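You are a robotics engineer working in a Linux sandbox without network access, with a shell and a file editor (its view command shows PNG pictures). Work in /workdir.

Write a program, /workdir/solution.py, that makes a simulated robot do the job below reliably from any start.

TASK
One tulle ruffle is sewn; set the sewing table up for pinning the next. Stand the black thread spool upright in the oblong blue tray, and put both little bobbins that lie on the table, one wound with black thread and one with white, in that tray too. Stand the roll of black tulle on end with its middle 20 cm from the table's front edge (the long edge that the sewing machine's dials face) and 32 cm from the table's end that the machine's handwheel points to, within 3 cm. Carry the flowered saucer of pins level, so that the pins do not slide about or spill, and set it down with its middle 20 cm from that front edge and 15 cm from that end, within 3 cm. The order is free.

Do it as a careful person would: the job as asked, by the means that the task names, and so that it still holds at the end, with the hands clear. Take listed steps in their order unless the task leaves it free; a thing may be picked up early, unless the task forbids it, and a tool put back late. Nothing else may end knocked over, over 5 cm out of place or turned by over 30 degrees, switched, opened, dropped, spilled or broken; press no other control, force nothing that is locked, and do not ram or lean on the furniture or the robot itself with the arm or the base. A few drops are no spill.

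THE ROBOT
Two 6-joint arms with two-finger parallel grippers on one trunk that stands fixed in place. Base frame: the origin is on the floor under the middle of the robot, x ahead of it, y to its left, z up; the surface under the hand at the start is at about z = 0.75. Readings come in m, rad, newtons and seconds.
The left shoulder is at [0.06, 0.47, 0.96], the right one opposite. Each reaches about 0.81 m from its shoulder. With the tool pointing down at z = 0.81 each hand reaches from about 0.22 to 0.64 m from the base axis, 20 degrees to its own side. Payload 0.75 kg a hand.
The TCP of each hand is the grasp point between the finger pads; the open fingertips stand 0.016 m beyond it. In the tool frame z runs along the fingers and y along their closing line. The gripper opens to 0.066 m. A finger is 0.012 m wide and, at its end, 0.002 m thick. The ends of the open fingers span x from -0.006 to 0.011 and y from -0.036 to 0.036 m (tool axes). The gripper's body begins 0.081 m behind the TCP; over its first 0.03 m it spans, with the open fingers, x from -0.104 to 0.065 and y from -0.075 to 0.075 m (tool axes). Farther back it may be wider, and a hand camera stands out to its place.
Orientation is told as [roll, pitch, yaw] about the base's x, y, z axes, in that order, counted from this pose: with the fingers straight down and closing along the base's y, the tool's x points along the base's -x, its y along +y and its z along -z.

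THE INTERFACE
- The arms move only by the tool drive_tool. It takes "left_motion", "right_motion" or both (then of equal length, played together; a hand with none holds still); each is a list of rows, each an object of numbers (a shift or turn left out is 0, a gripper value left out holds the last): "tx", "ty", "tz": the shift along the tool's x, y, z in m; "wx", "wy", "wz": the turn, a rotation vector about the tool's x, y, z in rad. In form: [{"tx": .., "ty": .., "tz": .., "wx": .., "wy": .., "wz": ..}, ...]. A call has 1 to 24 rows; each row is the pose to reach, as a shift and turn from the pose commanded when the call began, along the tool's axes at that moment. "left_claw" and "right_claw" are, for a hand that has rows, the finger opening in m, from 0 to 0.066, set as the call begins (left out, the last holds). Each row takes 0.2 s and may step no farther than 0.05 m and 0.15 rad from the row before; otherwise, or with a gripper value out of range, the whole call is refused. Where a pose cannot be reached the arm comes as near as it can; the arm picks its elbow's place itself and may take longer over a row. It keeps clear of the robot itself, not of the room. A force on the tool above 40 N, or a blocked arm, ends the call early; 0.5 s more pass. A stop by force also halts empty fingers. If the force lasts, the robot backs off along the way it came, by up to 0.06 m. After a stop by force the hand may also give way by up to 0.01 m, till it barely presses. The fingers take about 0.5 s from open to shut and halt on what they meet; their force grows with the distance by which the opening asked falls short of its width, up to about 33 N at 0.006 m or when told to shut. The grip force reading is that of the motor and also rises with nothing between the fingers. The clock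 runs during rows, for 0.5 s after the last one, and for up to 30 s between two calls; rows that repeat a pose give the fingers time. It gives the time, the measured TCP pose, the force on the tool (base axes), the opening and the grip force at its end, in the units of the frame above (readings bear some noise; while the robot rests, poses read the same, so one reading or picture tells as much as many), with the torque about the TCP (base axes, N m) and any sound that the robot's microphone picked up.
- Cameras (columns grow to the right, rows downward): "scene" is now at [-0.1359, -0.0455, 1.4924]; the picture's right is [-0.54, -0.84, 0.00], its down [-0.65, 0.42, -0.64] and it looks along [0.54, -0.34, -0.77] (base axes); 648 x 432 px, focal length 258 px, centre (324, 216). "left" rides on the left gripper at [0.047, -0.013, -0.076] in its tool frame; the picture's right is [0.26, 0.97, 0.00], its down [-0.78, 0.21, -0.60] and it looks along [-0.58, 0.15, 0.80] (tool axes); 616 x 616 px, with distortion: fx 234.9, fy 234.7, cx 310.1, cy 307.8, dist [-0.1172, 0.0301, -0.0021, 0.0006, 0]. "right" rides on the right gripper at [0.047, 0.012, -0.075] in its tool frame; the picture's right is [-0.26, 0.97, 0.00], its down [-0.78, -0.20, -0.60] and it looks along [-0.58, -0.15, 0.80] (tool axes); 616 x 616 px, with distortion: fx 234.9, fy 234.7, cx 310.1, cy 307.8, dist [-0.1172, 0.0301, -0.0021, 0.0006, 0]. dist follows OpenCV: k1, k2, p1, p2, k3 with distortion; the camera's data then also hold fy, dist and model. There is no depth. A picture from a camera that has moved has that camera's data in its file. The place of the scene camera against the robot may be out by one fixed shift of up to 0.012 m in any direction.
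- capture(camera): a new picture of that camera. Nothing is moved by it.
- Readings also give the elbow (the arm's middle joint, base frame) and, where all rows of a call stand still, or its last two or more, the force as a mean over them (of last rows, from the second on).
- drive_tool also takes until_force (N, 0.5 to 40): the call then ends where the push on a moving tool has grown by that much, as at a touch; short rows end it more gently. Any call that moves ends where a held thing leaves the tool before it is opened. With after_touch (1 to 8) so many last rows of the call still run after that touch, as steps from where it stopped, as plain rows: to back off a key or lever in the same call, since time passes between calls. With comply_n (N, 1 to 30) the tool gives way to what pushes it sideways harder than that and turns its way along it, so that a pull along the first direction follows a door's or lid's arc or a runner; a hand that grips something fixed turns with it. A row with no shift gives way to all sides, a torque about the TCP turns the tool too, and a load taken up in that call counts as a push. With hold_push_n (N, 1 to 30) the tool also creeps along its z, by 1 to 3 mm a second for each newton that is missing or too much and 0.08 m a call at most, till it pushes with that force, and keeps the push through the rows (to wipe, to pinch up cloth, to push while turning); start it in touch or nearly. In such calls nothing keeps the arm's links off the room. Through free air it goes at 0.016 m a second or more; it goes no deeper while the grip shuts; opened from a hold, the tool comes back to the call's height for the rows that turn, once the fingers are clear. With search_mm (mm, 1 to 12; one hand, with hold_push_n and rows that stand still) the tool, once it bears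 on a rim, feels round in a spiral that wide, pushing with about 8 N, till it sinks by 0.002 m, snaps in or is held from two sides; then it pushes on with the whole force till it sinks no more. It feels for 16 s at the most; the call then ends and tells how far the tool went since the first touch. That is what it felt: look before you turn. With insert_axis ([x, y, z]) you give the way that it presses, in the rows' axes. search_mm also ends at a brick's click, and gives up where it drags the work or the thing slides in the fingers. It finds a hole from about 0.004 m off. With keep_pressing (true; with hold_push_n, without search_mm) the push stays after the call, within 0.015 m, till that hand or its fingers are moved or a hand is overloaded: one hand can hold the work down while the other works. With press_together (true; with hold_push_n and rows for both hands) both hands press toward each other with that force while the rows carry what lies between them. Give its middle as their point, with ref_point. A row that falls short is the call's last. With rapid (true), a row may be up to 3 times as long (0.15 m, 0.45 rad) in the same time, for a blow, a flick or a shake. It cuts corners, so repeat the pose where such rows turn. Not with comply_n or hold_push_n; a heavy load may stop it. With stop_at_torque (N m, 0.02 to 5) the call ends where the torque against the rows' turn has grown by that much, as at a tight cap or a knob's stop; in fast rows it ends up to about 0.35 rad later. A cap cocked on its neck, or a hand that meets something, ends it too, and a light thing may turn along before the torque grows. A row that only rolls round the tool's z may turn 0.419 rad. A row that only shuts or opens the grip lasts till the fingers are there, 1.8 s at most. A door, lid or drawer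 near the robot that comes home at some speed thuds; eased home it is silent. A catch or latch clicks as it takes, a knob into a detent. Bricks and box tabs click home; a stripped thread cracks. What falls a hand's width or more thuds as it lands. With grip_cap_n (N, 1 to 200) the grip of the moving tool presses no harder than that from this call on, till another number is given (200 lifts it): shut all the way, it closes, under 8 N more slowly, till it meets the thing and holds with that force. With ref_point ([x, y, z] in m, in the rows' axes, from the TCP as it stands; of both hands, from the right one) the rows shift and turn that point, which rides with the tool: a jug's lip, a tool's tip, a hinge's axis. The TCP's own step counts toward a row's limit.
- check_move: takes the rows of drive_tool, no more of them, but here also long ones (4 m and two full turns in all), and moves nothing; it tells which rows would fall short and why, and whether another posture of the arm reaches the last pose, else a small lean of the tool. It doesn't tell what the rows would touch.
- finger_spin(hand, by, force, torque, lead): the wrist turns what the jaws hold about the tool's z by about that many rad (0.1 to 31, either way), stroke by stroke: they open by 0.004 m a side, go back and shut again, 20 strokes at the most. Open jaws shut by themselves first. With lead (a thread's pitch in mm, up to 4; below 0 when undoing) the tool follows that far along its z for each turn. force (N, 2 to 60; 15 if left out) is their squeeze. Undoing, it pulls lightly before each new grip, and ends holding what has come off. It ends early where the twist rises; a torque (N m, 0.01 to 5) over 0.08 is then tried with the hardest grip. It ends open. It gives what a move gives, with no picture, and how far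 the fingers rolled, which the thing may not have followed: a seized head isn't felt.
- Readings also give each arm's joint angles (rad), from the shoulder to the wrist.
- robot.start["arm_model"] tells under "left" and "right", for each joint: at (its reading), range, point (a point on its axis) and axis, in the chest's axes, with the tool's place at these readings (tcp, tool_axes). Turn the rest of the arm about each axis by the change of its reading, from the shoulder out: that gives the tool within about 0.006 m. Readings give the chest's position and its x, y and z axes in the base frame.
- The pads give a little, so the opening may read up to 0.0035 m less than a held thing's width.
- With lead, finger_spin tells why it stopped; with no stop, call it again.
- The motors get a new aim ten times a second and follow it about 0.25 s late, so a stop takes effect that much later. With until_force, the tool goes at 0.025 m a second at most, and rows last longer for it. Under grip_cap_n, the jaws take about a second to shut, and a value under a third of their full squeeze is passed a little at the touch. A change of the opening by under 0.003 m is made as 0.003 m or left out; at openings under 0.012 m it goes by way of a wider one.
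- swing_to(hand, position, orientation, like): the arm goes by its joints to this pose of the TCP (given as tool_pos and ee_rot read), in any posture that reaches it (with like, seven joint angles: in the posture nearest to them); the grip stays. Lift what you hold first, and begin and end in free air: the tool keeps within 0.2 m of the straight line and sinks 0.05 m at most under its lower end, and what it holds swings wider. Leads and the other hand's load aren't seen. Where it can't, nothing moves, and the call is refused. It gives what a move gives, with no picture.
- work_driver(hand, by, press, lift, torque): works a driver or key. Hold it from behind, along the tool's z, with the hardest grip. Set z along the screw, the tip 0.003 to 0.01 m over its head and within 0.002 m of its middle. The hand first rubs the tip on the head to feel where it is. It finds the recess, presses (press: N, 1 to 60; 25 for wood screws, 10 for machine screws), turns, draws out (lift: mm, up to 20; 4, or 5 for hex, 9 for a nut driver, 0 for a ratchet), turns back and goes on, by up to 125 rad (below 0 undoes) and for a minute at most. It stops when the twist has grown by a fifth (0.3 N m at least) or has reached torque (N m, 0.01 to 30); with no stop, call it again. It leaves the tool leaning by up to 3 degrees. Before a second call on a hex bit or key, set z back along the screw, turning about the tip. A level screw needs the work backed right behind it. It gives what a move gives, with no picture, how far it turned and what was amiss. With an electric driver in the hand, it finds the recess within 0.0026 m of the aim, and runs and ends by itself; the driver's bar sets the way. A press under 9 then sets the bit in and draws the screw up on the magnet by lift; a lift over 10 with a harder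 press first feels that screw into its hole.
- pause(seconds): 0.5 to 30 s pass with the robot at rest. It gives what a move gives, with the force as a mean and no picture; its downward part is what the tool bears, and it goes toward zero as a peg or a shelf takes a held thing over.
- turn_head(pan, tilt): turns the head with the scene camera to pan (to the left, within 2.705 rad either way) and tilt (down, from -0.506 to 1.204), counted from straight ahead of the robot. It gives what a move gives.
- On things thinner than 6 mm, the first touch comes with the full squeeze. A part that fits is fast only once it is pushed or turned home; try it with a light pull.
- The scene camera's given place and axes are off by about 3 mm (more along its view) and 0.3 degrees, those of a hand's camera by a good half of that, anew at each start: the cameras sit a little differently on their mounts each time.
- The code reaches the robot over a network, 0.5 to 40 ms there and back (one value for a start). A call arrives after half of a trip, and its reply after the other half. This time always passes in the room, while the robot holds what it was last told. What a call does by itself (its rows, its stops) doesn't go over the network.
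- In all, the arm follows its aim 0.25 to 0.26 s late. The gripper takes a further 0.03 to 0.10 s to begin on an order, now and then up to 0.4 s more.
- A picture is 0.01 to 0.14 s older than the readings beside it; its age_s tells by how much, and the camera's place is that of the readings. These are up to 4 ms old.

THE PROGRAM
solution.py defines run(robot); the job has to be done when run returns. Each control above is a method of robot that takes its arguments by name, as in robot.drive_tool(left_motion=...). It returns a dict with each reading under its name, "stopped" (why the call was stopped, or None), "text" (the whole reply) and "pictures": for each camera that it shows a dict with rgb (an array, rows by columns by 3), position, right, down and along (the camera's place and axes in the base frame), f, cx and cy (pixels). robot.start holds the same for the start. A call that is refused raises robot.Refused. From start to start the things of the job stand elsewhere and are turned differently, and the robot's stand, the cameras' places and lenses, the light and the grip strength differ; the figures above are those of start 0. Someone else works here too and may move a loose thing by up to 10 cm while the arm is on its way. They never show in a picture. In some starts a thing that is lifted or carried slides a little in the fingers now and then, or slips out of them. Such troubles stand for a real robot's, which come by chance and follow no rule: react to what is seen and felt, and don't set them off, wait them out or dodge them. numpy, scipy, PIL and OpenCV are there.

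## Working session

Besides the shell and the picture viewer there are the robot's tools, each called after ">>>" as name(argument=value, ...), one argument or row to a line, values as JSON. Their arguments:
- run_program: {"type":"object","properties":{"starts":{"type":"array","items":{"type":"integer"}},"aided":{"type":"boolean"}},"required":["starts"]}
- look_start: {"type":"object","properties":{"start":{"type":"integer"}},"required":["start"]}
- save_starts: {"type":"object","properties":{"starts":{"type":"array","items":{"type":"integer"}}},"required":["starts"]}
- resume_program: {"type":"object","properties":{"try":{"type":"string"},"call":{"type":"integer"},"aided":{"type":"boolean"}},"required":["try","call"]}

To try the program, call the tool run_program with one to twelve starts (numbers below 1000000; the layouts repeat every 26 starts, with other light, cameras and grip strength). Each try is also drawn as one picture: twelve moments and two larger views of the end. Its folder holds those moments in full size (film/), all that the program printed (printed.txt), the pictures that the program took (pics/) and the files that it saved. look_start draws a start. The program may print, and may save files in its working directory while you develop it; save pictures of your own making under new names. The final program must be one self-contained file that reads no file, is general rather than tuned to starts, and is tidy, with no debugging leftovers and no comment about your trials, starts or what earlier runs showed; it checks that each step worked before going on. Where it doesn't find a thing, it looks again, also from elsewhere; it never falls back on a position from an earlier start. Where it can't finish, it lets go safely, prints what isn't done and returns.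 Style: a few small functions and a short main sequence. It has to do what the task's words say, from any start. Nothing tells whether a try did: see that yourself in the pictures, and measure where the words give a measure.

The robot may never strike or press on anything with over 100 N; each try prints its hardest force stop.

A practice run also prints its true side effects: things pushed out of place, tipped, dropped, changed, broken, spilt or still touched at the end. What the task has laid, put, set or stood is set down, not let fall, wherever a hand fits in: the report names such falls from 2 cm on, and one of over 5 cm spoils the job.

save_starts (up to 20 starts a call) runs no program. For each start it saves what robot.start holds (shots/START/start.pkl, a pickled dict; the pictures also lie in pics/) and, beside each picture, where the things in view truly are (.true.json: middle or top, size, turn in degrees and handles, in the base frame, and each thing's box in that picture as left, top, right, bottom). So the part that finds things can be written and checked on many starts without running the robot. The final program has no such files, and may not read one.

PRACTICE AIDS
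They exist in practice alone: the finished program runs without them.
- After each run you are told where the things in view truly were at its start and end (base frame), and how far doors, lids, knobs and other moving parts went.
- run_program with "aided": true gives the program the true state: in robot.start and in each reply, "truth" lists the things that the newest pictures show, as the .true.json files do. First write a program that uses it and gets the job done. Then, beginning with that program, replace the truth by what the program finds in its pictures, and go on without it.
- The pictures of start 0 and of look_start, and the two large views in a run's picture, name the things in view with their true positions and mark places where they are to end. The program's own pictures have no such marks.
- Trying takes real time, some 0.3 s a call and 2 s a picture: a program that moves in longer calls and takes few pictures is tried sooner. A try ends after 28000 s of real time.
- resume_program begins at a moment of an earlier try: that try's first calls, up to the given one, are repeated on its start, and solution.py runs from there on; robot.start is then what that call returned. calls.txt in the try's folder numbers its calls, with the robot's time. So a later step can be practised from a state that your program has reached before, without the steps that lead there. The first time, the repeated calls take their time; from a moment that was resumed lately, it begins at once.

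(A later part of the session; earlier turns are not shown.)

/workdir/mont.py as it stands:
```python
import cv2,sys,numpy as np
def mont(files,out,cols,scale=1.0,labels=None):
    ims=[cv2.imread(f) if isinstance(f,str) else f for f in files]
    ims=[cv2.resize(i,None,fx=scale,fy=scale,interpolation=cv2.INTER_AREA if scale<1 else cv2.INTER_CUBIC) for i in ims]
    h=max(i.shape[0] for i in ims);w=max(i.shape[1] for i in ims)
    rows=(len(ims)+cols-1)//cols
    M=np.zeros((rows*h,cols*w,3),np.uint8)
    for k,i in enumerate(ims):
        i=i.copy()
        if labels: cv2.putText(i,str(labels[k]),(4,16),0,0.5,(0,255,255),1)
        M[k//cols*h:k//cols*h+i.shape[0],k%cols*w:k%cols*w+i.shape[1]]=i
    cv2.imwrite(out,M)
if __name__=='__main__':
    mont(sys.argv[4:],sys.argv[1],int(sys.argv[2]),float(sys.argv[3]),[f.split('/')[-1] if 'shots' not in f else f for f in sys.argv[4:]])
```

View /workdir/v/a.png

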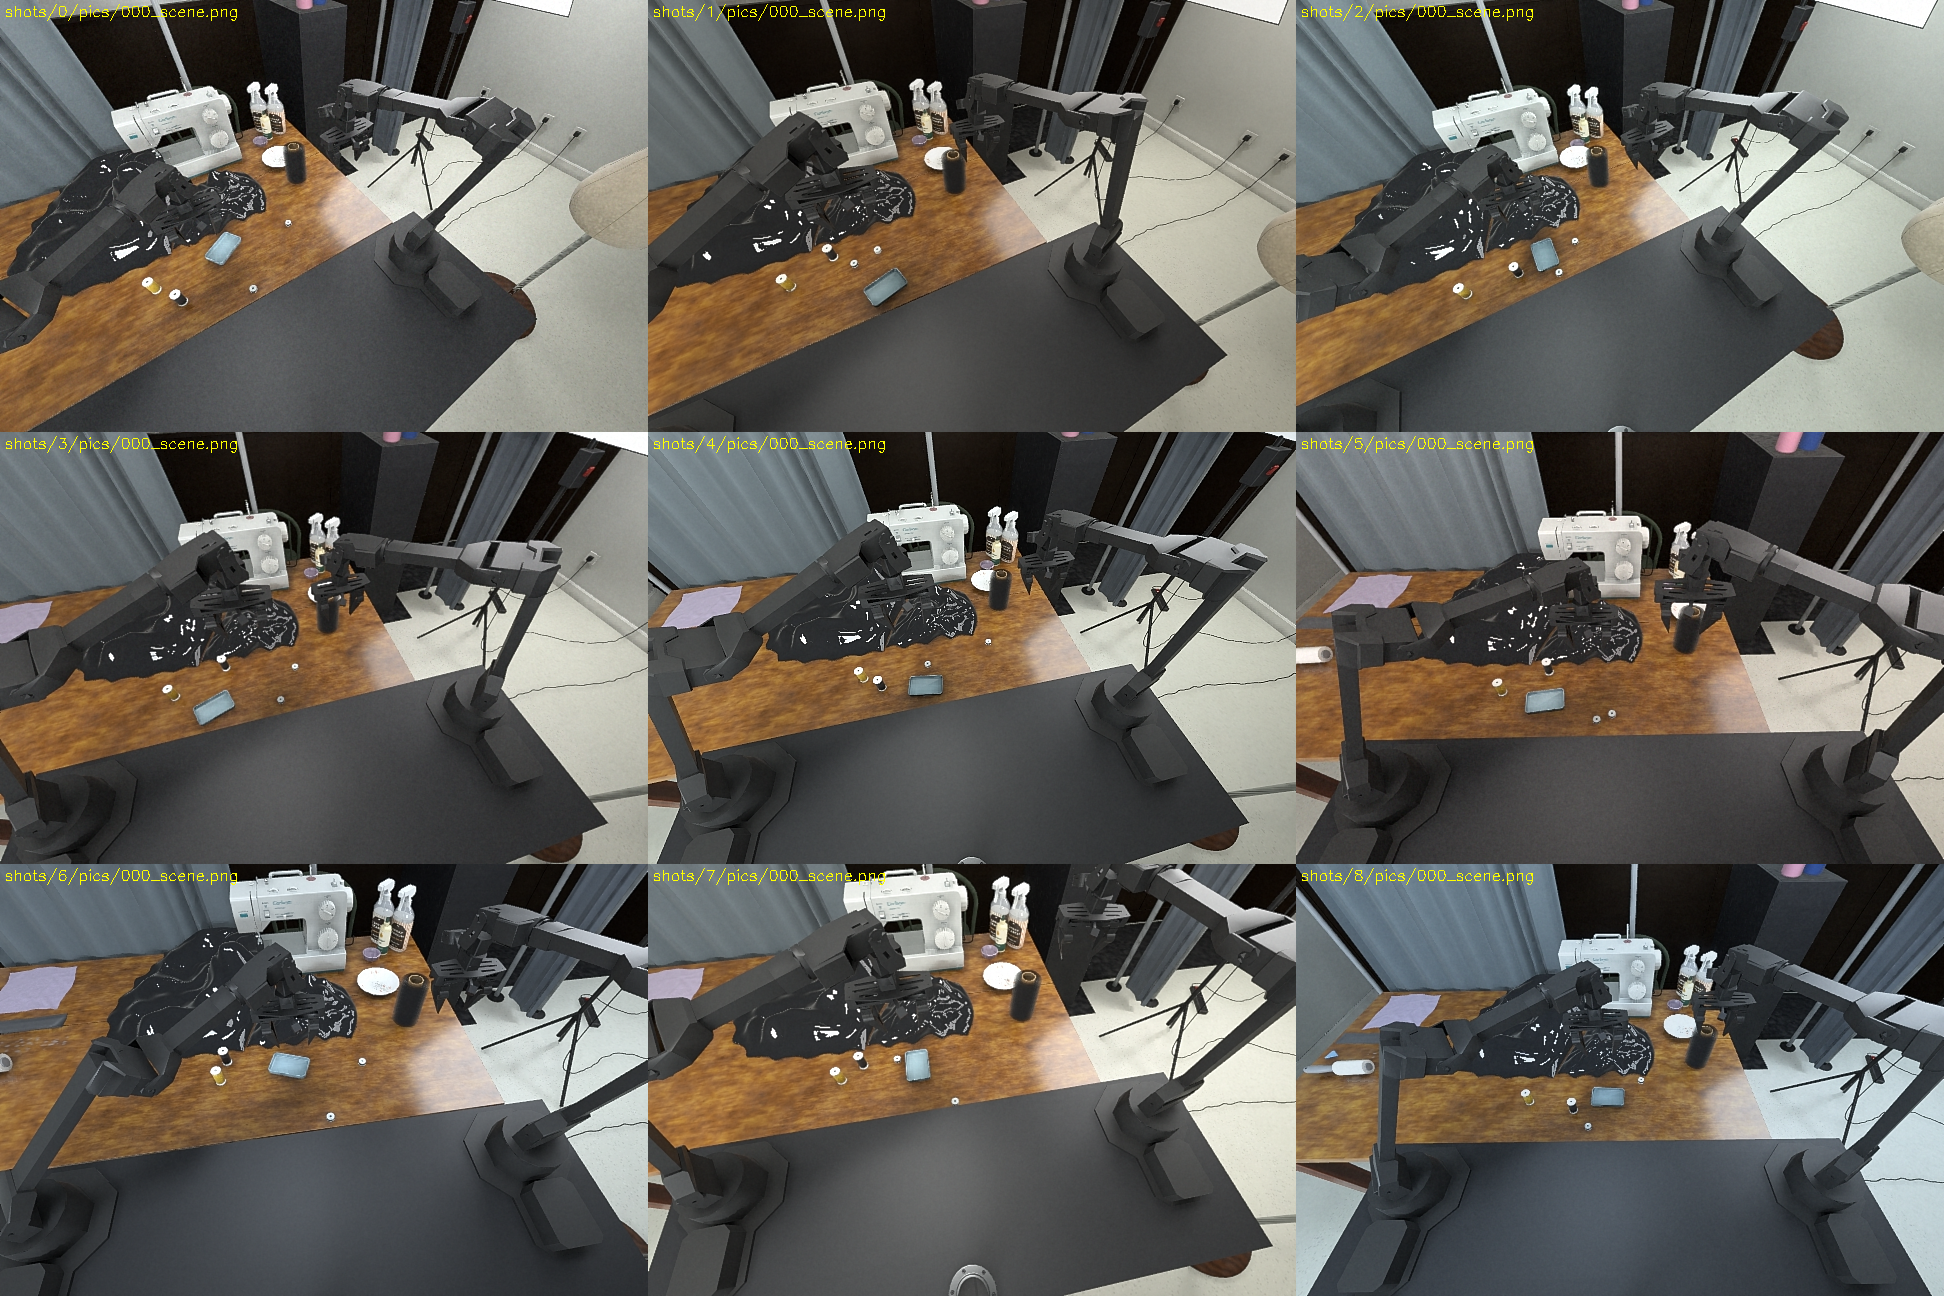

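View /workdir/v/b.png

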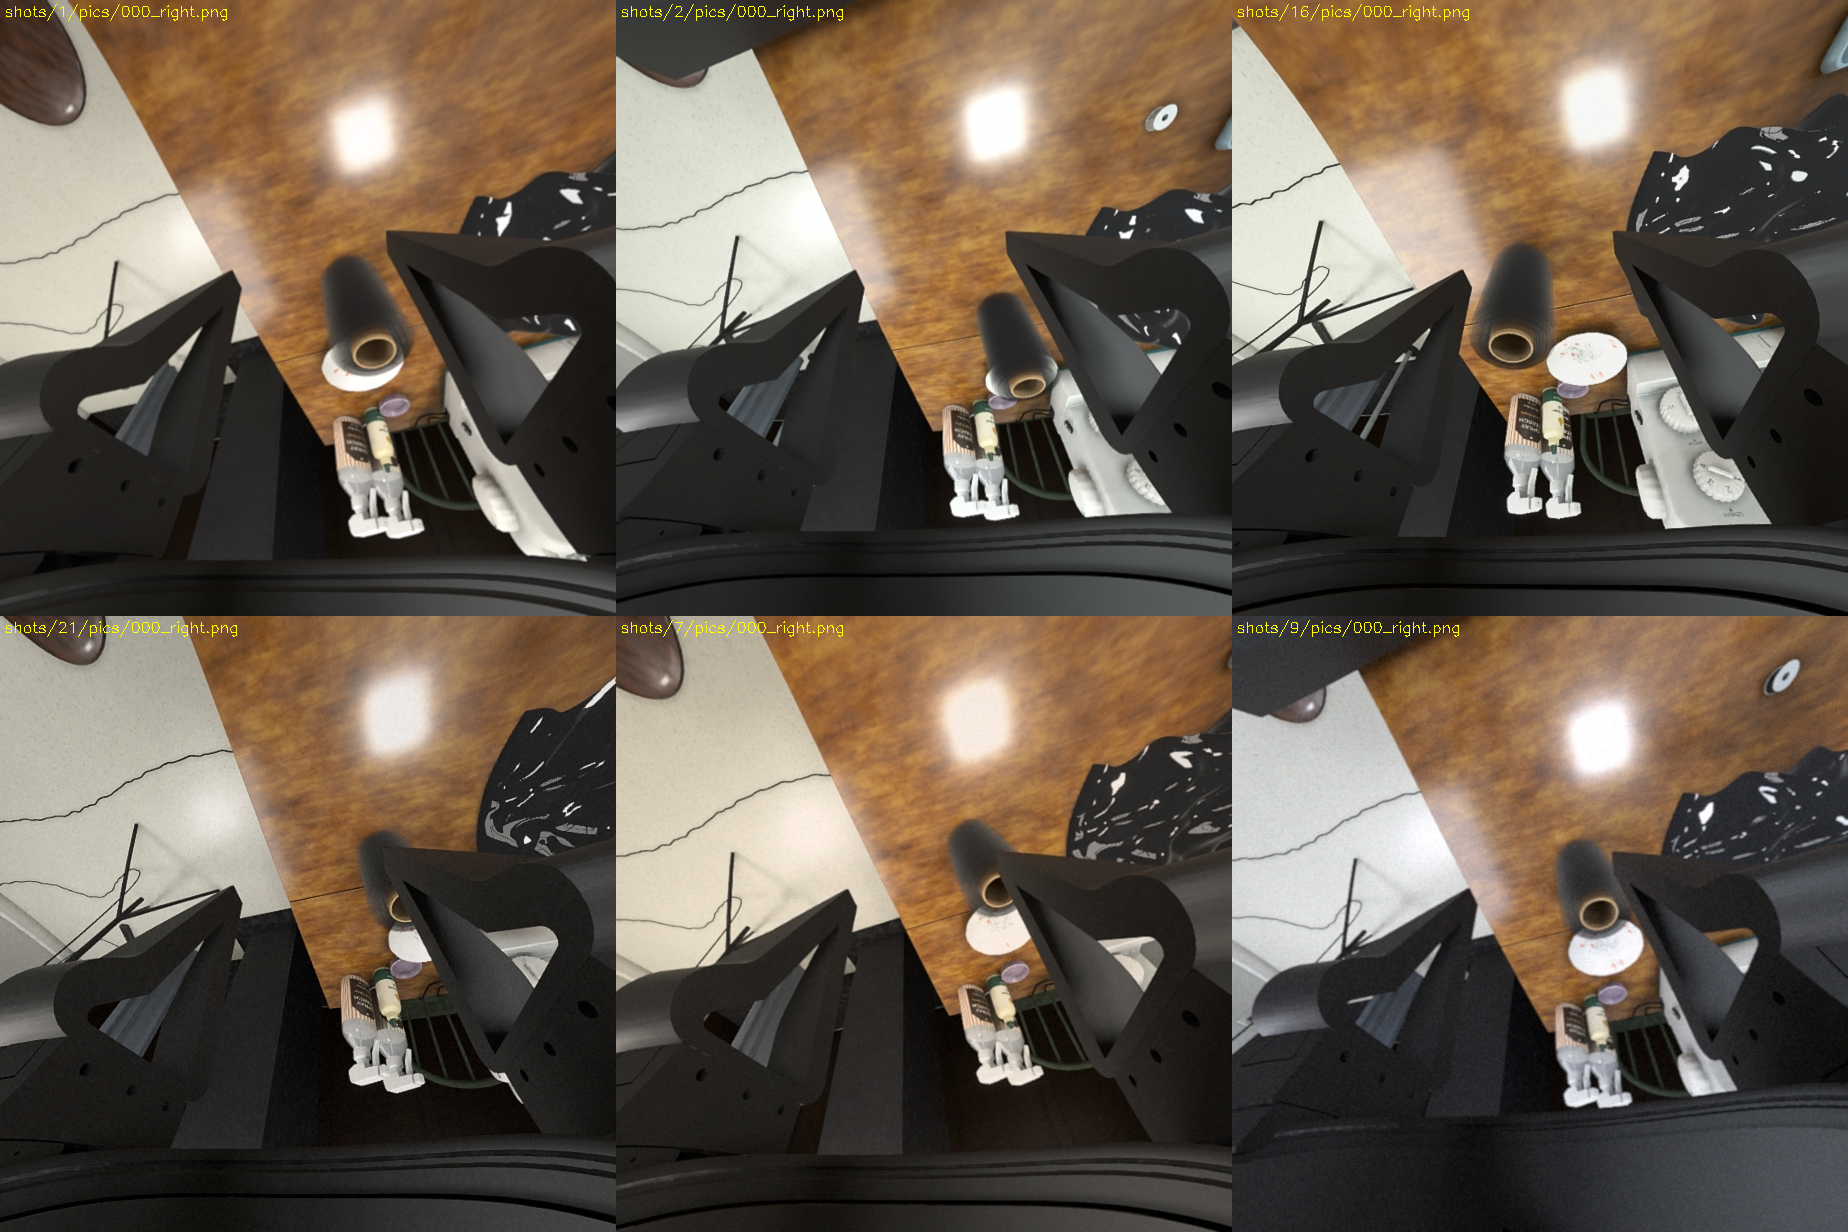

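```bash
cd /workdir; mkdir -p dev; cat > dev/base.py <<'E'
import math, pickle, time
import numpy as np, cv2
from scipy.spatial.transform import Rotation as Rot
R0=np.diag([-1.,1.,-1.])
def rot_of(rpy): return Rot.from_euler('xyz',rpy).as_matrix()@R0
def rpy_of(R): return Rot.from_matrix(R@R0).as_euler('xyz')
def tool_rot(heading,lean,spin=0.):
    return Rot.from_euler('z',heading).as_matrix()@Rot.from_euler('y',-lean).as_matrix()@R0@Rot.from_euler('z',spin).as_matrix()
LOG=[]
class Rec:
    def __init__(s,robot):
        s.r=robot; s.start=robot.start; s.Refused=robot.Refused; LOG.append(('start',{},robot.start))
    def __getattr__(s,n):
        f=getattr(s.r,n)
        def g(**k):
            o=f(**k); LOG.append((n,k,o)); return o
        return g
def dump():
    pickle.dump(LOG,open('log.pkl','wb'))
class Arm:
    def __init__(s,robot,side):
        s.robot=robot; s.side=side; s.read(robot.start); s.cp=s.p.copy(); s.cR=s.R.copy()
    def read(s,o):
        s.o=o; s.p=np.array(o[s.side+'_tool_pos']); s.R=rot_of(o[s.side+'_ee_rot']); s.f=np.array(o[s.side+'_wrist_force']); s.w=o[s.side+'_gripper_width']; s.q=np.array(o[s.side+'_joint angles'])
    def move(s,p,R=None,step=0.04,turn=0.12,claw=None,hold=0,**kw):
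        p=np.array(p,float); R=s.cR if R is None else R
        while True:
            d=s.cR.T@(p-s.cp); w=Rot.from_matrix(s.cR.T@R).as_rotvec()
            n=max(1,math.ceil(max(np.linalg.norm(d)/step,np.linalg.norm(w)/turn)))
            m=min(n,24-hold)
            rows=[dict(zip(('tx','ty','tz','wx','wy','wz'),map(float,np.r_[d,w]*(i+1)/n))) for i in range(m)]
            if m==n: rows+=[rows[-1]]*hold
            a={s.side+'_motion':rows}
            if claw is not None: a[s.side+'_claw']=claw
            o=s.robot.drive_tool(**a,**kw); s.read(o)
            s.cp=s.cp+s.cR@d*m/n; s.cR=s.cR@Rot.from_rotvec(w*m/n).as_matrix()
            print(s.side,'t',o['clock'],'cmd',np.round(s.cp,4),'err mm',np.round((s.p-s.cp)*1e3,1),'deg',np.round(np.degrees(Rot.from_matrix(s.R@s.cR.T).as_rotvec()),1),'F',s.f,'w',s.w,o[s.side+'_finger_force'],o['stopped'])
            if o['stopped'] or m==n: return o
    def swing(s,p,R,**kw):
        o=s.robot.swing_to(hand=s.side,position=list(map(float,p)),orientation=list(map(float,rpy_of(R))),**kw); s.read(o)
        s.cp=np.array(p,float); s.cR=R
        print(s.side,'swing t',o['clock'],'cmd',np.round(s.cp,4),'err mm',np.round((s.p-s.cp)*1e3,1),'deg',np.round(np.degrees(Rot.from_matrix(s.R@s.cR.T).as_rotvec()),1),'F',s.f,o['stopped'])
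        return o
    def heading(s,p): return math.atan2(p[1]-(0.47 if s.side=='left' else -0.47),p[0]-0.06)
def truth(o,name):
    return [t for t in o['truth'] if t['name']==name and 'centre' in t]
D=math.radians
E
cat > dev/e1.py <<'E'
def run(robot):
    robot=Rec(robot)
    try: main(robot)
    finally: dump()
def main(robot):
    L=Arm(robot,'left');Rr=Arm(robot,'right')
    print(robot.start['truth'])
    o=L.move([0.30,0.35,1.0],tool_rot(D(-20),0)); print(o['text']); print(o.keys(), o['pictures'].keys())
    o=robot.turn_head(pan=-0.15,tilt=0.9); print(o['text']); print(o['pictures'].keys())
    o=robot.capture(camera='scene'); print(o['text']); print(o.keys())
    roll=np.array(truth(robot.start,'tulle roll')[0]['centre']); sau=np.array(truth(robot.start,'flowered saucer')[0]['centre'])
    h=Rr.heading(roll)
    Rr.move([roll[0]-0.1,roll[1],1.0],tool_rot(h,D(0)))
    Rr.move([roll[0],roll[1],0.97],tool_rot(h,D(10)))
    Rr.move([roll[0]+0.02,roll[1],1.0],tool_rot(h,D(20)))
    Rr.move([roll[0]-0.05,roll[1]+0.1,1.0],tool_rot(h,D(20)))
    Rr.move([roll[0]-0.05,roll[1]+0.14,0.88],tool_rot(h,D(20)))
    Rr.move([roll[0]-0.15,roll[1]+0.14,0.85],tool_rot(D(-20),D(30)))
    Rr.move([0.36,-0.45,0.9],tool_rot(D(0),D(0)))
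    Rr.move([0.30,-0.5,0.85],tool_rot(D(0),D(-20)))
    b=np.array([0.418,-0.25,0.762])
    for z in (0.1,0.05,0.025):
        Rr.move(b+[0,0,z],tool_rot(Rr.heading(b),0))
    o=robot.check_move(right_motion=[{'tx':-0.5}]); print(o)
    Rr.move([0.35,-0.4,0.95],tool_rot(0,0))
    for b,z in (([0.33,0.141,0.805],0.08),([0.33,0.141,0.805],0.035),([0.439,-0.02,0.766],0.12),([0.439,-0.02,0.766],0.06),([0.253,-0.046,0.762],0.1),([0.253,-0.046,0.762],0.03)):
        b=np.array(b)
        L.move(b+[0,0,z],tool_rot(L.heading(b),D(10)))
E
cat dev/base.py dev/e1.py > solution.py
```

```text
(no output)
```

>>> run_program(
  starts=[0],
  aided=true,
)

```text
start 0: the program ran to its end; ended at 28 s after 22 calls; force stops 0; side effects: none; picture: runs/003_start0/film.png
truly, at the start (base frame, m): thread spool middle [0.33, 0.141, 0.777], turned -8.0 degrees; bobbin tray top [0.439, -0.02, 0.752], turned 34.0 degrees; wound bobbin middle [0.418, -0.25, 0.756], turned -112.0 degrees; wound bobbin middle [0.253, -0.046, 0.756], turned -179.0 degrees; tulle roll middle [0.615, -0.394, 0.83], turned -14.0 degrees; sewing table front strip top [0.36, 0.248, 0.75], turned -90.0 degrees; flowered saucer middle [0.759, -0.386, 0.764], turned -89.0 degrees; bobbin tray middle [0.439, -0.02, 0.758], turned 34.0 degrees; thread spool middle [0.41, 0.198, 0.777], turned -90.0 degrees; gathered tulle ruffle middle [0.643, -0.08, 0.78], its own corners [[0.597, -0.168, 0.751], [0.604, 0.008, 0.786], [0.604, 0.018, 0.812], [0.596, -0.14, 0.816]], 44% lying open
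truly, at the end (base frame, m): thread spool middle [0.33, 0.141, 0.777], turned -8.0 degrees; bobbin tray top [0.439, -0.02, 0.752], turned 34.0 degrees; wound bobbin middle [0.418, -0.25, 0.756], turned -112.0 degrees; wound bobbin middle [0.253, -0.046, 0.756], turned -179.0 degrees; tulle roll middle [0.615, -0.394, 0.83], turned -14.0 degrees; sewing table front strip top [0.36, 0.248, 0.75], turned -90.0 degrees; flowered saucer middle [0.759, -0.386, 0.764], turned -89.0 degrees; bobbin tray middle [0.439, -0.02, 0.758], turned 34.0 degrees; thread spool middle [0.41, 0.198, 0.777], turned -90.0 degrees; gathered tulle ruffle middle [0.643, -0.08, 0.78], its own corners [[0.597, -0.168, 0.751], [0.604, 0.008, 0.786], [0.604, 0.018, 0.812], [0.596, -0.14, 0.816]], 44% lying open
truly, parts that move: stitch length dial turns from 0 (shut) to 180 (open) degrees: 60 at the start, 60 to 60 on the way, 60 at the end; stitch pattern dial turns from 0 (shut) to 180 (open) degrees: 0 at the start, 0 to 0 on the way, 0 at the end; power switch turns from -14 (shut) to 14 (open) degrees: 14 at the start, 14 to 14 on the way, 14 at the end; bobbin winder slides from 0 (shut) to 8 (open) mm: 0 at the start, 0 to 0 on the way, 0 at the end; starch spray trigger turns from 0 (shut) to 22 (open) degrees: -0 at the start, -0 to -0 on the way, -0 at the end; handwheel turns from 0 (shut) to 360 (open) degrees: -0 at the start, -0 to -0 on the way, -0 at the end; winder shaft turns from 0 (shut) to 360 (open) degrees: -0 at the start, -0 to -0 on the way, -0 at the end; speed slider slides from 22 (shut) to 44 (open) mm: 22 at the start, 22 to 22 on the way, 22 at the end
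nt 2 at its end (1 is at the shoulder); short by 0.319 m and 0.0 rad; no clear posture reaches the last pose from here)', 'truth': [{'name': 'thread spool', 'centre': [0.33, 0.141, 0.777], 'size': [0.027, 0.027, 0.055], 'yaw': -8.0, 'tilt': 0, 'foot_top_z': [0.75, 0.805]}, {'name': 'bobbin tray', 'top': [0.439, -0.02, 0.752], 'size': [0.062, 0.102], 'yaw': 34.0}, {'name': 'wound bobbin', 'centre': [0.418, -0.25, 0.756], 'size': [0.02, 0.02, 0.012], 'yaw': -112.0, 'tilt': 0, 'foot_top_z': [0.75, 0.762]}, {'name': 'wound bobbin', 'centre': [0.253, -0.046, 0.756], 'size': [0.02, 0.02, 0.012], 'yaw': -179.0, 'tilt': 0, 'foot_top_z': [0.75, 0.762]}, {'name': 'tulle roll', 'centre': [0.615, -0.394, 0.83], 'size': [0.086, 0.084, 0.16], 'yaw': -14.0, 'tilt': 0, 'foot_top_z': [0.75, 0.91]}, {'name': 'sewing table front strip', 'top': [0.36, 0.248, 0.75], 'size': [1.56, 0.25], 'yaw': -90.0}, {'name': 'flowered saucer', 'centre': [0.759, -0.386, 0.764], 'size': [0.148, 0.148, 0.028], 'yaw': -89.0, 'tilt': 0, 'foot_top_z': [0.75, 0.778]}, {'name': 'bobbin tray', 'centre': [0.439, -0.02, 0.758], 'size': [0.07, 0.11, 0.016], 'yaw': 34.0, 'tilt': 0, 'foot_top_z': [0.75, 0.766]}, {'name': 'gathered tulle ruffle', 'centre': [0.643, -0.08, 0.78], 'corners': [[0.792, 0.019, 0.751], [0.528, 0.123, 0.751], [0.518, -0.205, 0.751], [0.759, -0.222, 0.751]], 'top_z': 0.853, 'own_corners': [[0.597, -0.168, 0.751], [0.604, 0.008, 0.786], [0.604, 0.018, 0.812], [0.596, -0.14, 0.816]], 'lies_open': 0.44}, {'name': 'thread spool', 'centre': [0.41, 0.198, 0.777], 'size': [0.027, 0.027, 0.055], 'yaw': -90.0, 'tilt': 0, 'foot_top_z': [0.75, 0.805]}], 'pictures': {}}
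right t 20.0 cmd [ 0.35 -0.4   0.95] err mm [ 2.7  3.6 -4.5] deg [-0.4  0.5  0.2] F [12.7  4.6 -2.4] w 0.066 0.1 None
left t 21.9 cmd [0.33  0.141 0.885] err mm [-0.5  2.8  5.9] deg [-0.4  0.2  0.7] F [-7.8 12.1  0.6] w 0.066 0.1 None
left t 22.8 cmd [0.33  0.141 0.84 ] err mm [ 2.8 -3.3 11.7] deg [-1.  -0.5  0.4] F [ 2.9 -3.8  6. ] w 0.066 0.0 None
left t 24.4 cmd [ 0.439 -0.02   0.886] err mm [-0.6 -0.5  6.9] deg [-0.2  0.1  0.2] F [-18.8  25.   -3.5] w 0.066 0.1 None
left t 25.4 cmd [ 0.439 -0.02   0.826] err mm [ 0.  -1.7  8.4] deg [-0.4 -0.1  0.2] F [ 7.9 -9.9  4.3] w 0.066 0.1 None
left t 26.9 cmd [ 0.253 -0.046  0.862] err mm [  1.3   1.4 -12.7] deg [1.4 0.3 0. ] F [  8.7 -25.5  -1.9] w 0.066 0.0 None
left t 27.8 cmd [ 0.253 -0.046  0.792] err mm [ 2.1 -2.5 14.1] deg [-0.9 -0.5 -0.1] F [ 2.  -5.   4.7] w 0.066 0.0 None
```

```bash
cd /workdir; ls runs/003_start0 runs/003_start0/pics | head -90 | tr '\n' ' '; echo; grep -v "^\[{" runs/003_start0/printed.txt | cut -c1-330 | head -90; cat runs/003_start0/calls.txt | cut -c1-150 | head -8
```

```text
runs/003_start0: calls.txt film film.png log.pkl pics printed.txt solution.py  runs/003_start0/pics: 000_left.json 000_left.png 000_right.json 000_right.png 000_scene.json 000_scene.png 003_scene.json 003_scene.png 
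left t 2.4 cmd [0.3  0.35 1.  ] err mm [ 0.9 -2.9  0.1] deg [-0.8  0.2  0. ] F [13.3 -6.4  1.3] w 0.066 0.1 None
clock: 2.4
left_tool_pos: [0.3009, 0.3471, 1.0001]
left_ee_rot: [-0.014, -0.002, -0.349]
left_wrist_force: [13.3, -6.4, 1.3]
left_ft_torque: [-0.26, -0.28, 0.02]
left_gripper_width: 0.066
left_finger_force: 0.1
left_joint angles: [0.463, -0.271, 0.0, 2.061, 0.014, 1.349, 0.108]
left_elbow: [0.039, 0.48, 1.265]
right_tool_pos: [0.3422, -0.4301, 1.0102]
right_ee_rot: [0.0, 0.007, 0.0]
right_wrist_force: [-2.8, -0.6, -1.5]
right_ft_torque: [-0.01, -0.12, 0.0]
right_gripper_width: 0.066
right_finger_force: 0.0
right_joint angles: [0.141, -0.223, 0.0, 1.981, 0.002, 1.391, 0.14]
right_elbow: [0.052, -0.471, 1.2659]
left joints allow a turn about the tool's z of: [3.142, -2.967]
chest position: [-0.0, 0.0, 0.9598]
chest axes: [[1.0, 0.0, 0.0], [0.0, 1.0, 0.0], [0.0, 0.0, 1.0]]
head pan, tilt: [-0.569, 0.878]
dict_keys(['stopped', 'text', 'clock', 'left_tool_pos', 'left_ee_rot', 'left_wrist_force', 'left_ft_torque', 'left_gripper_width', 'left_finger_force', 'left_joint angles', 'left_elbow', 'right_tool_pos', 'right_ee_rot', 'right_wrist_force', 'right_ft_torque', 'right_gripper_width', 'right_finger_force', 'right_joint angles', 'r
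clock: 3.7
left_tool_pos: [0.3001, 0.3488, 0.9999]
left_ee_rot: [-0.014, 0.0, -0.347]
left_wrist_force: [11.9, -7.6, 1.6]
left_ft_torque: [-0.18, -0.28, 0.05]
left_gripper_width: 0.066
left_finger_force: 0.1
left_joint angles: [0.457, -0.276, 0.0, 2.065, 0.014, 1.351, 0.106]
left_elbow: [0.0381, 0.4811, 1.2651]
right_tool_pos: [0.3423, -0.4301, 1.0102]
right_ee_rot: [0.0, 0.007, 0.0]
right_wrist_force: [-2.6, 0.1, -0.8]
right_ft_torque: [-0.03, -0.13, 0.0]
right_gripper_width: 0.066
right_finger_force: 0.1
right_joint angles: [0.141, -0.223, 0.0, 1.981, 0.002, 1.391, 0.14]
right_elbow: [0.052, -0.471, 1.2659]
chest position: [-0.0, 0.0, 0.9598]
chest axes: [[1.0, 0.0, 0.0], [0.0, 1.0, 0.0], [0.0, 0.0, 1.0]]
head pan, tilt: [-0.148, 0.899]
dict_keys([])
taken
dict_keys(['stopped', 'text', 'taken', 'truth', 'pictures'])
right t 5.2 cmd [ 0.515 -0.394  1.   ] err mm [-1.5 -2.2  0.6] deg [-0.2 -0.2 -0.6] F [-18.4  -3.8  -5.9] w 0.066 0.1 None
right t 6.4 cmd [ 0.615 -0.394  0.97 ] err mm [-2.3  1.6  0.4] deg [-0.1  0.8  0.1] F [-21.4  -2.3  -4.3] w 0.066 0.0 None
right t 7.3 cmd [ 0.635 -0.394  1.   ] err mm [  1.8   2.3 -20.3] deg [-0.3  2.4 -0. ] F [29.   5.4  4.9] w 0.066 0.1 None
right t 8.6 cmd [ 0.565 -0.294  1.   ] err mm [  2.8  -0.5 -17.2] deg [-0.8  1.9  0.1] F [22.3  8.   3.1] w 0.066 0.0 None
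right t 10.0 cmd [ 0.565 -0.254  0.88 ] err mm [ 0.7 -0.7  5. ] deg [-0.1 -0.3 -0. ] F [3.3 0.6 5.3] w 0.066 0.0 None
right t 11.5 cmd [ 0.465 -0.254  0.85 ] err mm [  0.1  -1.4 -12. ] deg [-1.   1.2 -0.1] F [13.2  9.8 -7.8] w 0.066 0.0 None
right t 13.2 cmd [ 0.36 -0.45  0.9 ] err mm [ 3.5  2.8 -3.4] deg [-0.3  0.2  0.3] F [12.9  2.  -3.2] w 0.066 0.1 None
right t 14.3 cmd [ 0.3  -0.5   0.85] err mm [6.6 3.  5.1] deg [ 0.1 -1.7  0.2] F [1.4 1.2 3.8] w 0.066 0.1 None
right t 16.5 cmd [ 0.418 -0.25   0.862] err mm [-1.3 -3.6  0.3] deg [-0.5  0.2 -0.5] F [-12.1  -8.1   1.4] w 0.066 0.1 None
right t 17.4 cmd [ 0.418 -0.25   0.812] err mm [ 3.4 -0.1  5.7] deg [-0.2 -0.7 -0.1] F [3.6 1.9 5.9] w 0.066 0.1 None
right t 18.1 cmd [ 0.418 -0.25   0.787] err mm [ 3.1 -0.3  4.6] deg [-0.2 -0.7 -0.1] F [3.6 1.3 5.4] w 0.066 0.0 None
{'stopped': None, 'text': 'right hand would fall short: row 1 (row 1: joint 2 at its end (1 is at the shoulder); short by 0.319 m and 0.0 rad; no clear posture reaches the last pose from here)', 'right hand would fall short': 'row 1 (row 1: joint 2 at its end (1 is at the shoulder); short by 0.319 m and 0.0 rad; no clear posture
right t 20.0 cmd [ 0.35 -0.4   0.95] err mm [ 2.7  3.6 -4.5] deg [-0.4  0.5  0.2] F [12.7  4.6 -2.4] w 0.066 0.1 None
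left t 21.9 cmd [0.33  0.141 0.885] err mm [-0.5  2.8  5.9] deg [-0.4  0.2  0.7] F [-7.8 12.1  0.6] w 0.066 0.1 None
left t 22.8 cmd [0.33  0.141 0.84 ] err mm [ 2.8 -3.3 11.7] deg [-1.  -0.5  0.4] F [ 2.9 -3.8  6. ] w 0.066 0.0 None
left t 24.4 cmd [ 0.439 -0.02   0.886] err mm [-0.6 -0.5  6.9] deg [-0.2  0.1  0.2] F [-18.8  25.   -3.5] w 0.066 0.1 None
left t 25.4 cmd [ 0.439 -0.02   0.826] err mm [ 0.  -1.7  8.4] deg [-0.4 -0.1  0.2] F [ 7.9 -9.9  4.3] w 0.066 0.1 None
left t 26.9 cmd [ 0.253 -0.046  0.862] err mm [  1.3   1.4 -12.7] deg [1.4 0.3 0. ] F [  8.7 -25.5  -1.9] w 0.066 0.0 None
left t 27.8 cmd [ 0.253 -0.046  0.792] err mm [ 2.1 -2.5 14.1] deg [-0.9 -0.5 -0.1] F [ 2.  -5.   4.7] w 0.066 0.0 None
1 2.4 s drive_tool
2 3.7 s turn_head
3 3.7 s capture
4 5.2 s drive_tool
5 6.4 s drive_tool
6 7.3 s drive_tool
7 8.6 s drive_tool
8 10.0 s drive_tool
```

```bash
cd /workdir; cat > dev/e1.py <<'E'
def run(robot):
    robot=Rec(robot)
    try: main(robot)
    finally: dump()
def main(robot):
    L=Arm(robot,'left');Rr=Arm(robot,'right')
    def mv(a,p,R,n=2):
        a.move(p,R)
        for i in range(n):
            o=robot.pause(seconds=1.0); a.read(o); print('     ',np.round((a.p-a.cp)*1e3,1),a.f)
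        robot.capture(camera=a.side)
    o=L.move([0.30,0.35,1.0],tool_rot(D(-20),0))
    o=robot.turn_head(pan=-0.15,tilt=0.9)
    o=robot.capture(camera='scene')
    roll=np.array(truth(robot.start,'tulle roll')[0]['centre']); sau=np.array(truth(robot.start,'flowered saucer')[0]['centre'])
    h=Rr.heading(roll)
    mv(Rr,[roll[0]-0.1,roll[1],1.0],tool_rot(h,D(0)))
    mv(Rr,[roll[0],roll[1],0.97],tool_rot(h,D(10)))
    mv(Rr,[roll[0]+0.07,roll[1],1.0],tool_rot(h,D(30)),6)
    mv(Rr,[roll[0]-0.05,roll[1]+0.14,1.0],tool_rot(h,D(20)),0)
    mv(Rr,[roll[0]+0.05,roll[1]+0.13,0.88],tool_rot(D(-10),D(25)))
    mv(Rr,[roll[0]-0.15,roll[1]+0.14,0.85],tool_rot(D(-20),D(30)))
    mv(Rr,[0.36,-0.45,0.9],tool_rot(D(0),D(0)))
    mv(Rr,[0.30,-0.5,0.85],tool_rot(D(0),D(-20)))
    b=np.array([0.418,-0.25,0.762])
    for z in (0.1,0.05,0.025):
        mv(Rr,b+[0,0,z],tool_rot(Rr.heading(b),0))
    Rr.move([0.35,-0.4,0.95],tool_rot(0,0))
    for b,z in (([0.33,0.141,0.805],0.08),([0.33,0.141,0.805],0.035),([0.439,-0.02,0.766],0.12),([0.439,-0.02,0.766],0.06),([0.253,-0.046,0.762],0.1),([0.253,-0.046,0.762],0.03)):
        b=np.array(b)
        mv(L,b+[0,0,z],tool_rot(L.heading(b),D(10)))
E
cat dev/base.py dev/e1.py > solution.py
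```

```text
(no output)
```

>>> run_program(
  starts=[0],
  aided=true,
)

```text
start 0: the program ran to its end; ended at 84 s after 74 calls; force stops 0; side effects: none; picture: runs/004_start0/film.png
truly, at the start (base frame, m): thread spool middle [0.33, 0.141, 0.777], turned -8.0 degrees; bobbin tray top [0.439, -0.02, 0.752], turned 34.0 degrees; wound bobbin middle [0.418, -0.25, 0.756], turned -112.0 degrees; wound bobbin middle [0.253, -0.046, 0.756], turned -179.0 degrees; tulle roll middle [0.615, -0.394, 0.83], turned -14.0 degrees; sewing table front strip top [0.36, 0.248, 0.75], turned -90.0 degrees; flowered saucer middle [0.759, -0.386, 0.764], turned -89.0 degrees; bobbin tray middle [0.439, -0.02, 0.758], turned 34.0 degrees; thread spool middle [0.41, 0.198, 0.777], turned -90.0 degrees; gathered tulle ruffle middle [0.643, -0.08, 0.78], its own corners [[0.597, -0.168, 0.751], [0.604, 0.008, 0.786], [0.604, 0.018, 0.812], [0.596, -0.14, 0.816]], 44% lying open
truly, at the end (base frame, m): thread spool middle [0.33, 0.141, 0.777], turned -8.0 degrees; bobbin tray top [0.439, -0.02, 0.752], turned 34.0 degrees; wound bobbin middle [0.368, -0.183, 0.756], turned -110.0 degrees; wound bobbin middle [0.253, -0.046, 0.756], turned -179.0 degrees; tulle roll middle [0.615, -0.394, 0.83], turned -14.0 degrees; sewing table front strip top [0.36, 0.248, 0.75], turned -90.0 degrees; flowered saucer middle [0.759, -0.386, 0.764], turned -89.0 degrees; bobbin tray middle [0.439, -0.02, 0.758], turned 34.0 degrees; gathered tulle ruffle middle [0.643, -0.08, 0.78], its own corners [[0.597, -0.168, 0.751], [0.604, 0.008, 0.786], [0.604, 0.018, 0.812], [0.596, -0.14, 0.816]], 44% lying open
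truly, parts that move: stitch length dial turns from 0 (shut) to 180 (open) degrees: 60 at the start, 60 to 60 on the way, 60 at the end; stitch pattern dial turns from 0 (shut) to 180 (open) degrees: 0 at the start, 0 to 0 on the way, 0 at the end; power switch turns from -14 (shut) to 14 (open) degrees: 14 at the start, 14 to 14 on the way, 14 at the end; bobbin winder slides from 0 (shut) to 8 (open) mm: 0 at the start, 0 to 0 on the way, 0 at the end; starch spray trigger turns from 0 (shut) to 22 (open) degrees: -0 at the start, -0 to -0 on the way, -0 at the end; handwheel turns from 0 (shut) to 360 (open) degrees: -0 at the start, -0 to -0 on the way, -0 at the end; winder shaft turns from 0 (shut) to 360 (open) degrees: -0 at the start, -0 to -0 on the way, -0 at the end; speed slider slides from 22 (shut) to 44 (open) mm: 22 at the start, 22 to 22 on the way, 22 at the end
 cmd [ 0.465 -0.254  0.85 ] err mm [ -0.3  -3.6 -11.9] deg [-1.4  1.3 -0.1] F [12.4  9.5 -4.8] w 0.066 0.0 None
      [ -1.5  -4.1 -11.6] [12.6  9.5 -5.3]
      [ -1.7  -4.1 -11.5] [11.6  8.7 -5.9]
right t 35.3 cmd [ 0.36 -0.45  0.9 ] err mm [ 3.2  3.1 -3.3] deg [-0.2  0.2  0.3] F [13.9  2.3 -4.1] w 0.066 0.0 None
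      [ 1.9  1.8 -3.4] [13.   3.4 -5.6]
      [ 1.6  1.7 -3.4] [10.8  2.2 -4.7]
right t 39.6 cmd [ 0.3  -0.5   0.85] err mm [6.4 2.5 4.7] deg [ 0.  -1.4  0.1] F [1.2 1.1 3.9] w 0.066 0.0 None
      [5.5 1.8 4.6] [0.7 0.7 4.3]
      [5.1 1.8 4.4] [0.5 0.9 3.8]
right t 44.6 cmd [ 0.418 -0.25   0.862] err mm [-2.  -4.1  0.3] deg [-0.4  0.3 -0.5] F [-11.7  -6.9   1.3] w 0.066 0.0 None
      [-0.2 -3.   0.5] [-11.6  -7.3   1.6]
      [ 0.1 -2.7  0.7] [-9.7 -6.7  1.5]
right t 48.6 cmd [ 0.418 -0.25   0.812] err mm [ 4.  -0.1  5.5] deg [-0.  -0.6 -0.4] F [3.7 0.1 6.2] w 0.066 0.0 None
      [3.6 0.  4.4] [1.8 0.6 6.1]
      [ 3.3 -0.1  4. ] [1.4 0.8 4.3]
right t 52.4 cmd [ 0.418 -0.25   0.787] err mm [3.5 0.  5.1] deg [-0.1 -0.5 -0.4] F [3.9 1.3 5.6] w 0.066 0.2 None
      [ 2.8 -0.3  3.5] [2.7 1.  5.8]
      [ 2.4 -0.4  3.1] [2.6 1.1 6.1]
right t 57.2 cmd [ 0.35 -0.4   0.95] err mm [ 3.1  3.6 -5.3] deg [-0.1  0.3  0.6] F [13.1  4.5 -0.7] w 0.066 0.0 None
left t 59.1 cmd [0.33  0.141 0.885] err mm [-1.1  2.4  6.1] deg [-0.5  0.3  0.6] F [-9.6 12.2  0.5] w 0.066 0.1 None
      [-0.9  0.9  5.3] [-8.4 11.4  1.3]
      [-0.1  1.   5.6] [-8.2 10.   2.3]
left t 63.1 cmd [0.33  0.141 0.84 ] err mm [ 2.7 -3.4 12.3] deg [-1.1 -0.5  0.3] F [ 3.3 -3.   5.8] w 0.066 0.1 None
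      [ 2.3 -3.  10.4] [ 1.9 -0.5  6.5]
      [ 2.1 -2.8 10. ] [0.7 0.  5.6]
left t 68.0 cmd [ 0.439 -0.02   0.886] err mm [-0.4 -1.9  7.2] deg [-0.5 -0.2  0.2] F [-20.5  29.4  -4. ] w 0.066 0.1 None
      [-0.2 -2.4  7.3] [-20.8  27.3  -3.6]
      [-0.2 -2.7  7.5] [-18.4  23.7  -2.7]
left t 72.0 cmd [ 0.439 -0.02   0.826] err mm [-0.9 -1.5  6.1] deg [-0.4 -0.3  0.2] F [  9.5 -12.4   3.5] w 0.066 0.1 None
      [-0.9 -1.4  5. ] [  7.9 -10.6   3. ]
      [-1.1 -1.3  4.6] [ 6.8 -8.7  3.2]
left t 76.6 cmd [ 0.253 -0.046  0.862] err mm [  0.7   0.8 -12.4] deg [1.5 0.1 0.3] F [  9.1 -24.4  -2.3] w 0.066 0.0 None
      [  0.4   1.5 -12.3] [  6.3 -16.2  -4.3]
      [  0.3   1.5 -12. ] [  6.4 -16.6  -4.4]
left t 80.6 cmd [ 0.253 -0.046  0.792] err mm [ 2.  -2.6 14.1] deg [-0.7 -0.7  0. ] F [ 1.6 -4.5  4.9] w 0.066 0.0 None
      [ 1.7 -2.5 12.4] [ 1.1 -4.3  4.9]
      [ 1.6 -2.2 11.8] [ 1.2 -2.1  4.2]
```

```bash
cd /workdir; ls runs/004_start0/pics/*.png | tr '\n' ' '; head -32 runs/004_start0/printed.txt | cut -c1-200; f=$(ls runs/004_start0/pics/*_right.png | tail -n +2); python3 mont.py v/a.png 3 1 $(echo $f | cut -d' ' -f1-6);  python3 mont.py v/b.png 3 1 $(echo $f | cut -d' ' -f7-11) runs/004_start0/pics/003_scene.png
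```

```text
runs/004_start0/pics/000_left.png runs/004_start0/pics/000_right.png runs/004_start0/pics/000_scene.png runs/004_start0/pics/003_scene.png runs/004_start0/pics/007_right.png runs/004_start0/pics/012_right.png runs/004_start0/pics/022_right.png runs/004_start0/pics/024_right.png runs/004_start0/pics/029_right.png runs/004_start0/pics/034_right.png runs/004_start0/pics/038_right.png runs/004_start0/pics/043_right.png runs/004_start0/pics/048_right.png runs/004_start0/pics/053_right.png runs/004_start0/pics/057_right.png runs/004_start0/pics/063_left.png runs/004_start0/pics/068_left.png runs/004_start0/pics/073_left.png runs/004_start0/pics/078_left.png runs/004_start0/pics/082_left.png runs/004_start0/pics/087_left.png left t 2.4 cmd [0.3  0.35 1.  ] err mm [ 1.1 -2.4  0.5] deg [-0.7  0.1  0.1] F [13.4 -6.4  1.4] w 0.066 0.1 None
right t 5.3 cmd [ 0.515 -0.394  1.   ] err mm [-2.  -2.2  0.5] deg [-0.1 -0.  -0.5] F [-18.6  -3.8  -5.7] w 0.066 0.1 None
      [-0.5 -1.7  1.2] [-17.2  -3.3  -5.5]
      [-0.3 -1.6  1.3] [-16.7  -3.   -4.6]
right t 9.5 cmd [ 0.615 -0.394  0.97 ] err mm [-2.6  1.3  0.1] deg [-0.1  0.8  0.2] F [-21.8  -2.8  -4. ] w 0.066 0.0 None
      [-0.8  1.4 -0.3] [-22.1  -1.8  -3.3]
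      [-0.5  1.3 -0.2] [-19.6  -1.6  -2.9]
right t 13.7 cmd [ 0.685 -0.394  1.   ] err mm [-2.7  3.2 -0.7] deg [-0.1  1.   0.3] F [-25.6  -3.   -5.5] w 0.066 0.1 None
      [-1.1  3.1  0.2] [-24.5  -3.1  -5.3]
      [-0.8  3.   0.4] [-21.   -2.1  -3.6]
      [-0.6  2.8  0.6] [-20.7  -0.7  -3.3]
      [-0.2  2.7  0.4] [-16.9  -1.7  -3.1]
      [-0.1  2.6  0.4] [-15.9  -2.3  -2.6]
      [0.1 2.5 0.4] [-14.3  -1.1  -1.7]
right t 24.4 cmd [ 0.565 -0.254  1.   ] err mm [  4.4   1.  -19.6] deg [-1.   1.4  0. ] F [21.9 10.4  0.8] w 0.066 0.1 None
right t 25.7 cmd [ 0.665 -0.264  0.88 ] err mm [-4.7  2.8 -1.9] deg [-0.3  0.4  0.4] F [-25.6 -10.9  -2.2] w 0.066 0.0 None
      [-3.2  2.7 -1.8] [-24.5 -10.3  -0.7]
      [-2.9  2.6 -1.7] [-21.4  -9.9  -1. ]
right t 30.5 cmd [ 0.465 -0.254  0.85 ] err mm [ -0.3  -3.6 -11.9] deg [-1.4  1.3 -0.1] F [12.4  9.5 -4.8] w 0.066 0.0 None
      [ -1.5  -4.1 -11.6] [12.6  9.5 -5.3]
      [ -1.7  -4.1 -11.5] [11.6  8.7 -5.9]
right t 35.3 cmd [ 0.36 -0.45  0.9 ] err mm [ 3.2  3.1 -3.3] deg [-0.2  0.2  0.3] F [13.9  2.3 -4.1] w 0.066 0.0 None
      [ 1.9  1.8 -3.4] [13.   3.4 -5.6]
      [ 1.6  1.7 -3.4] [10.8  2.2 -4.7]
right t 39.6 cmd [ 0.3  -0.5   0.85] err mm [6.4 2.5 4.7] deg [ 0.  -1.4  0.1] F [1.2 1.1 3.9] w 0.066 0.0 None
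      [5.5 1.8 4.6] [0.7 0.7 4.3]
      [5.1 1.8 4.4] [0.5 0.9 3.8]
right t 44.6 cmd [ 0.418 -0.25   0.862] err mm [-2.  -4.1  0.3] deg [-0.4  0.3 -0.5] F [-11.7  -6.9   1.3] w 0.066 0.0 None
      [-0.2 -3.   0.5] [-11.6  -7.3   1.6]
      [ 0.1 -2.7  0.7] [-9.7 -6.7  1.5]
right t 48.6 cmd [ 0.418 -0.25   0.812] err mm [ 4.  -0.1  5.5] deg [-0.  -0.6 -0.4] F [3.7 0.1 6.2] w 0.066 0.0 None
      [3.6 0.  4.4] [1.8 0.6 6.1]
```

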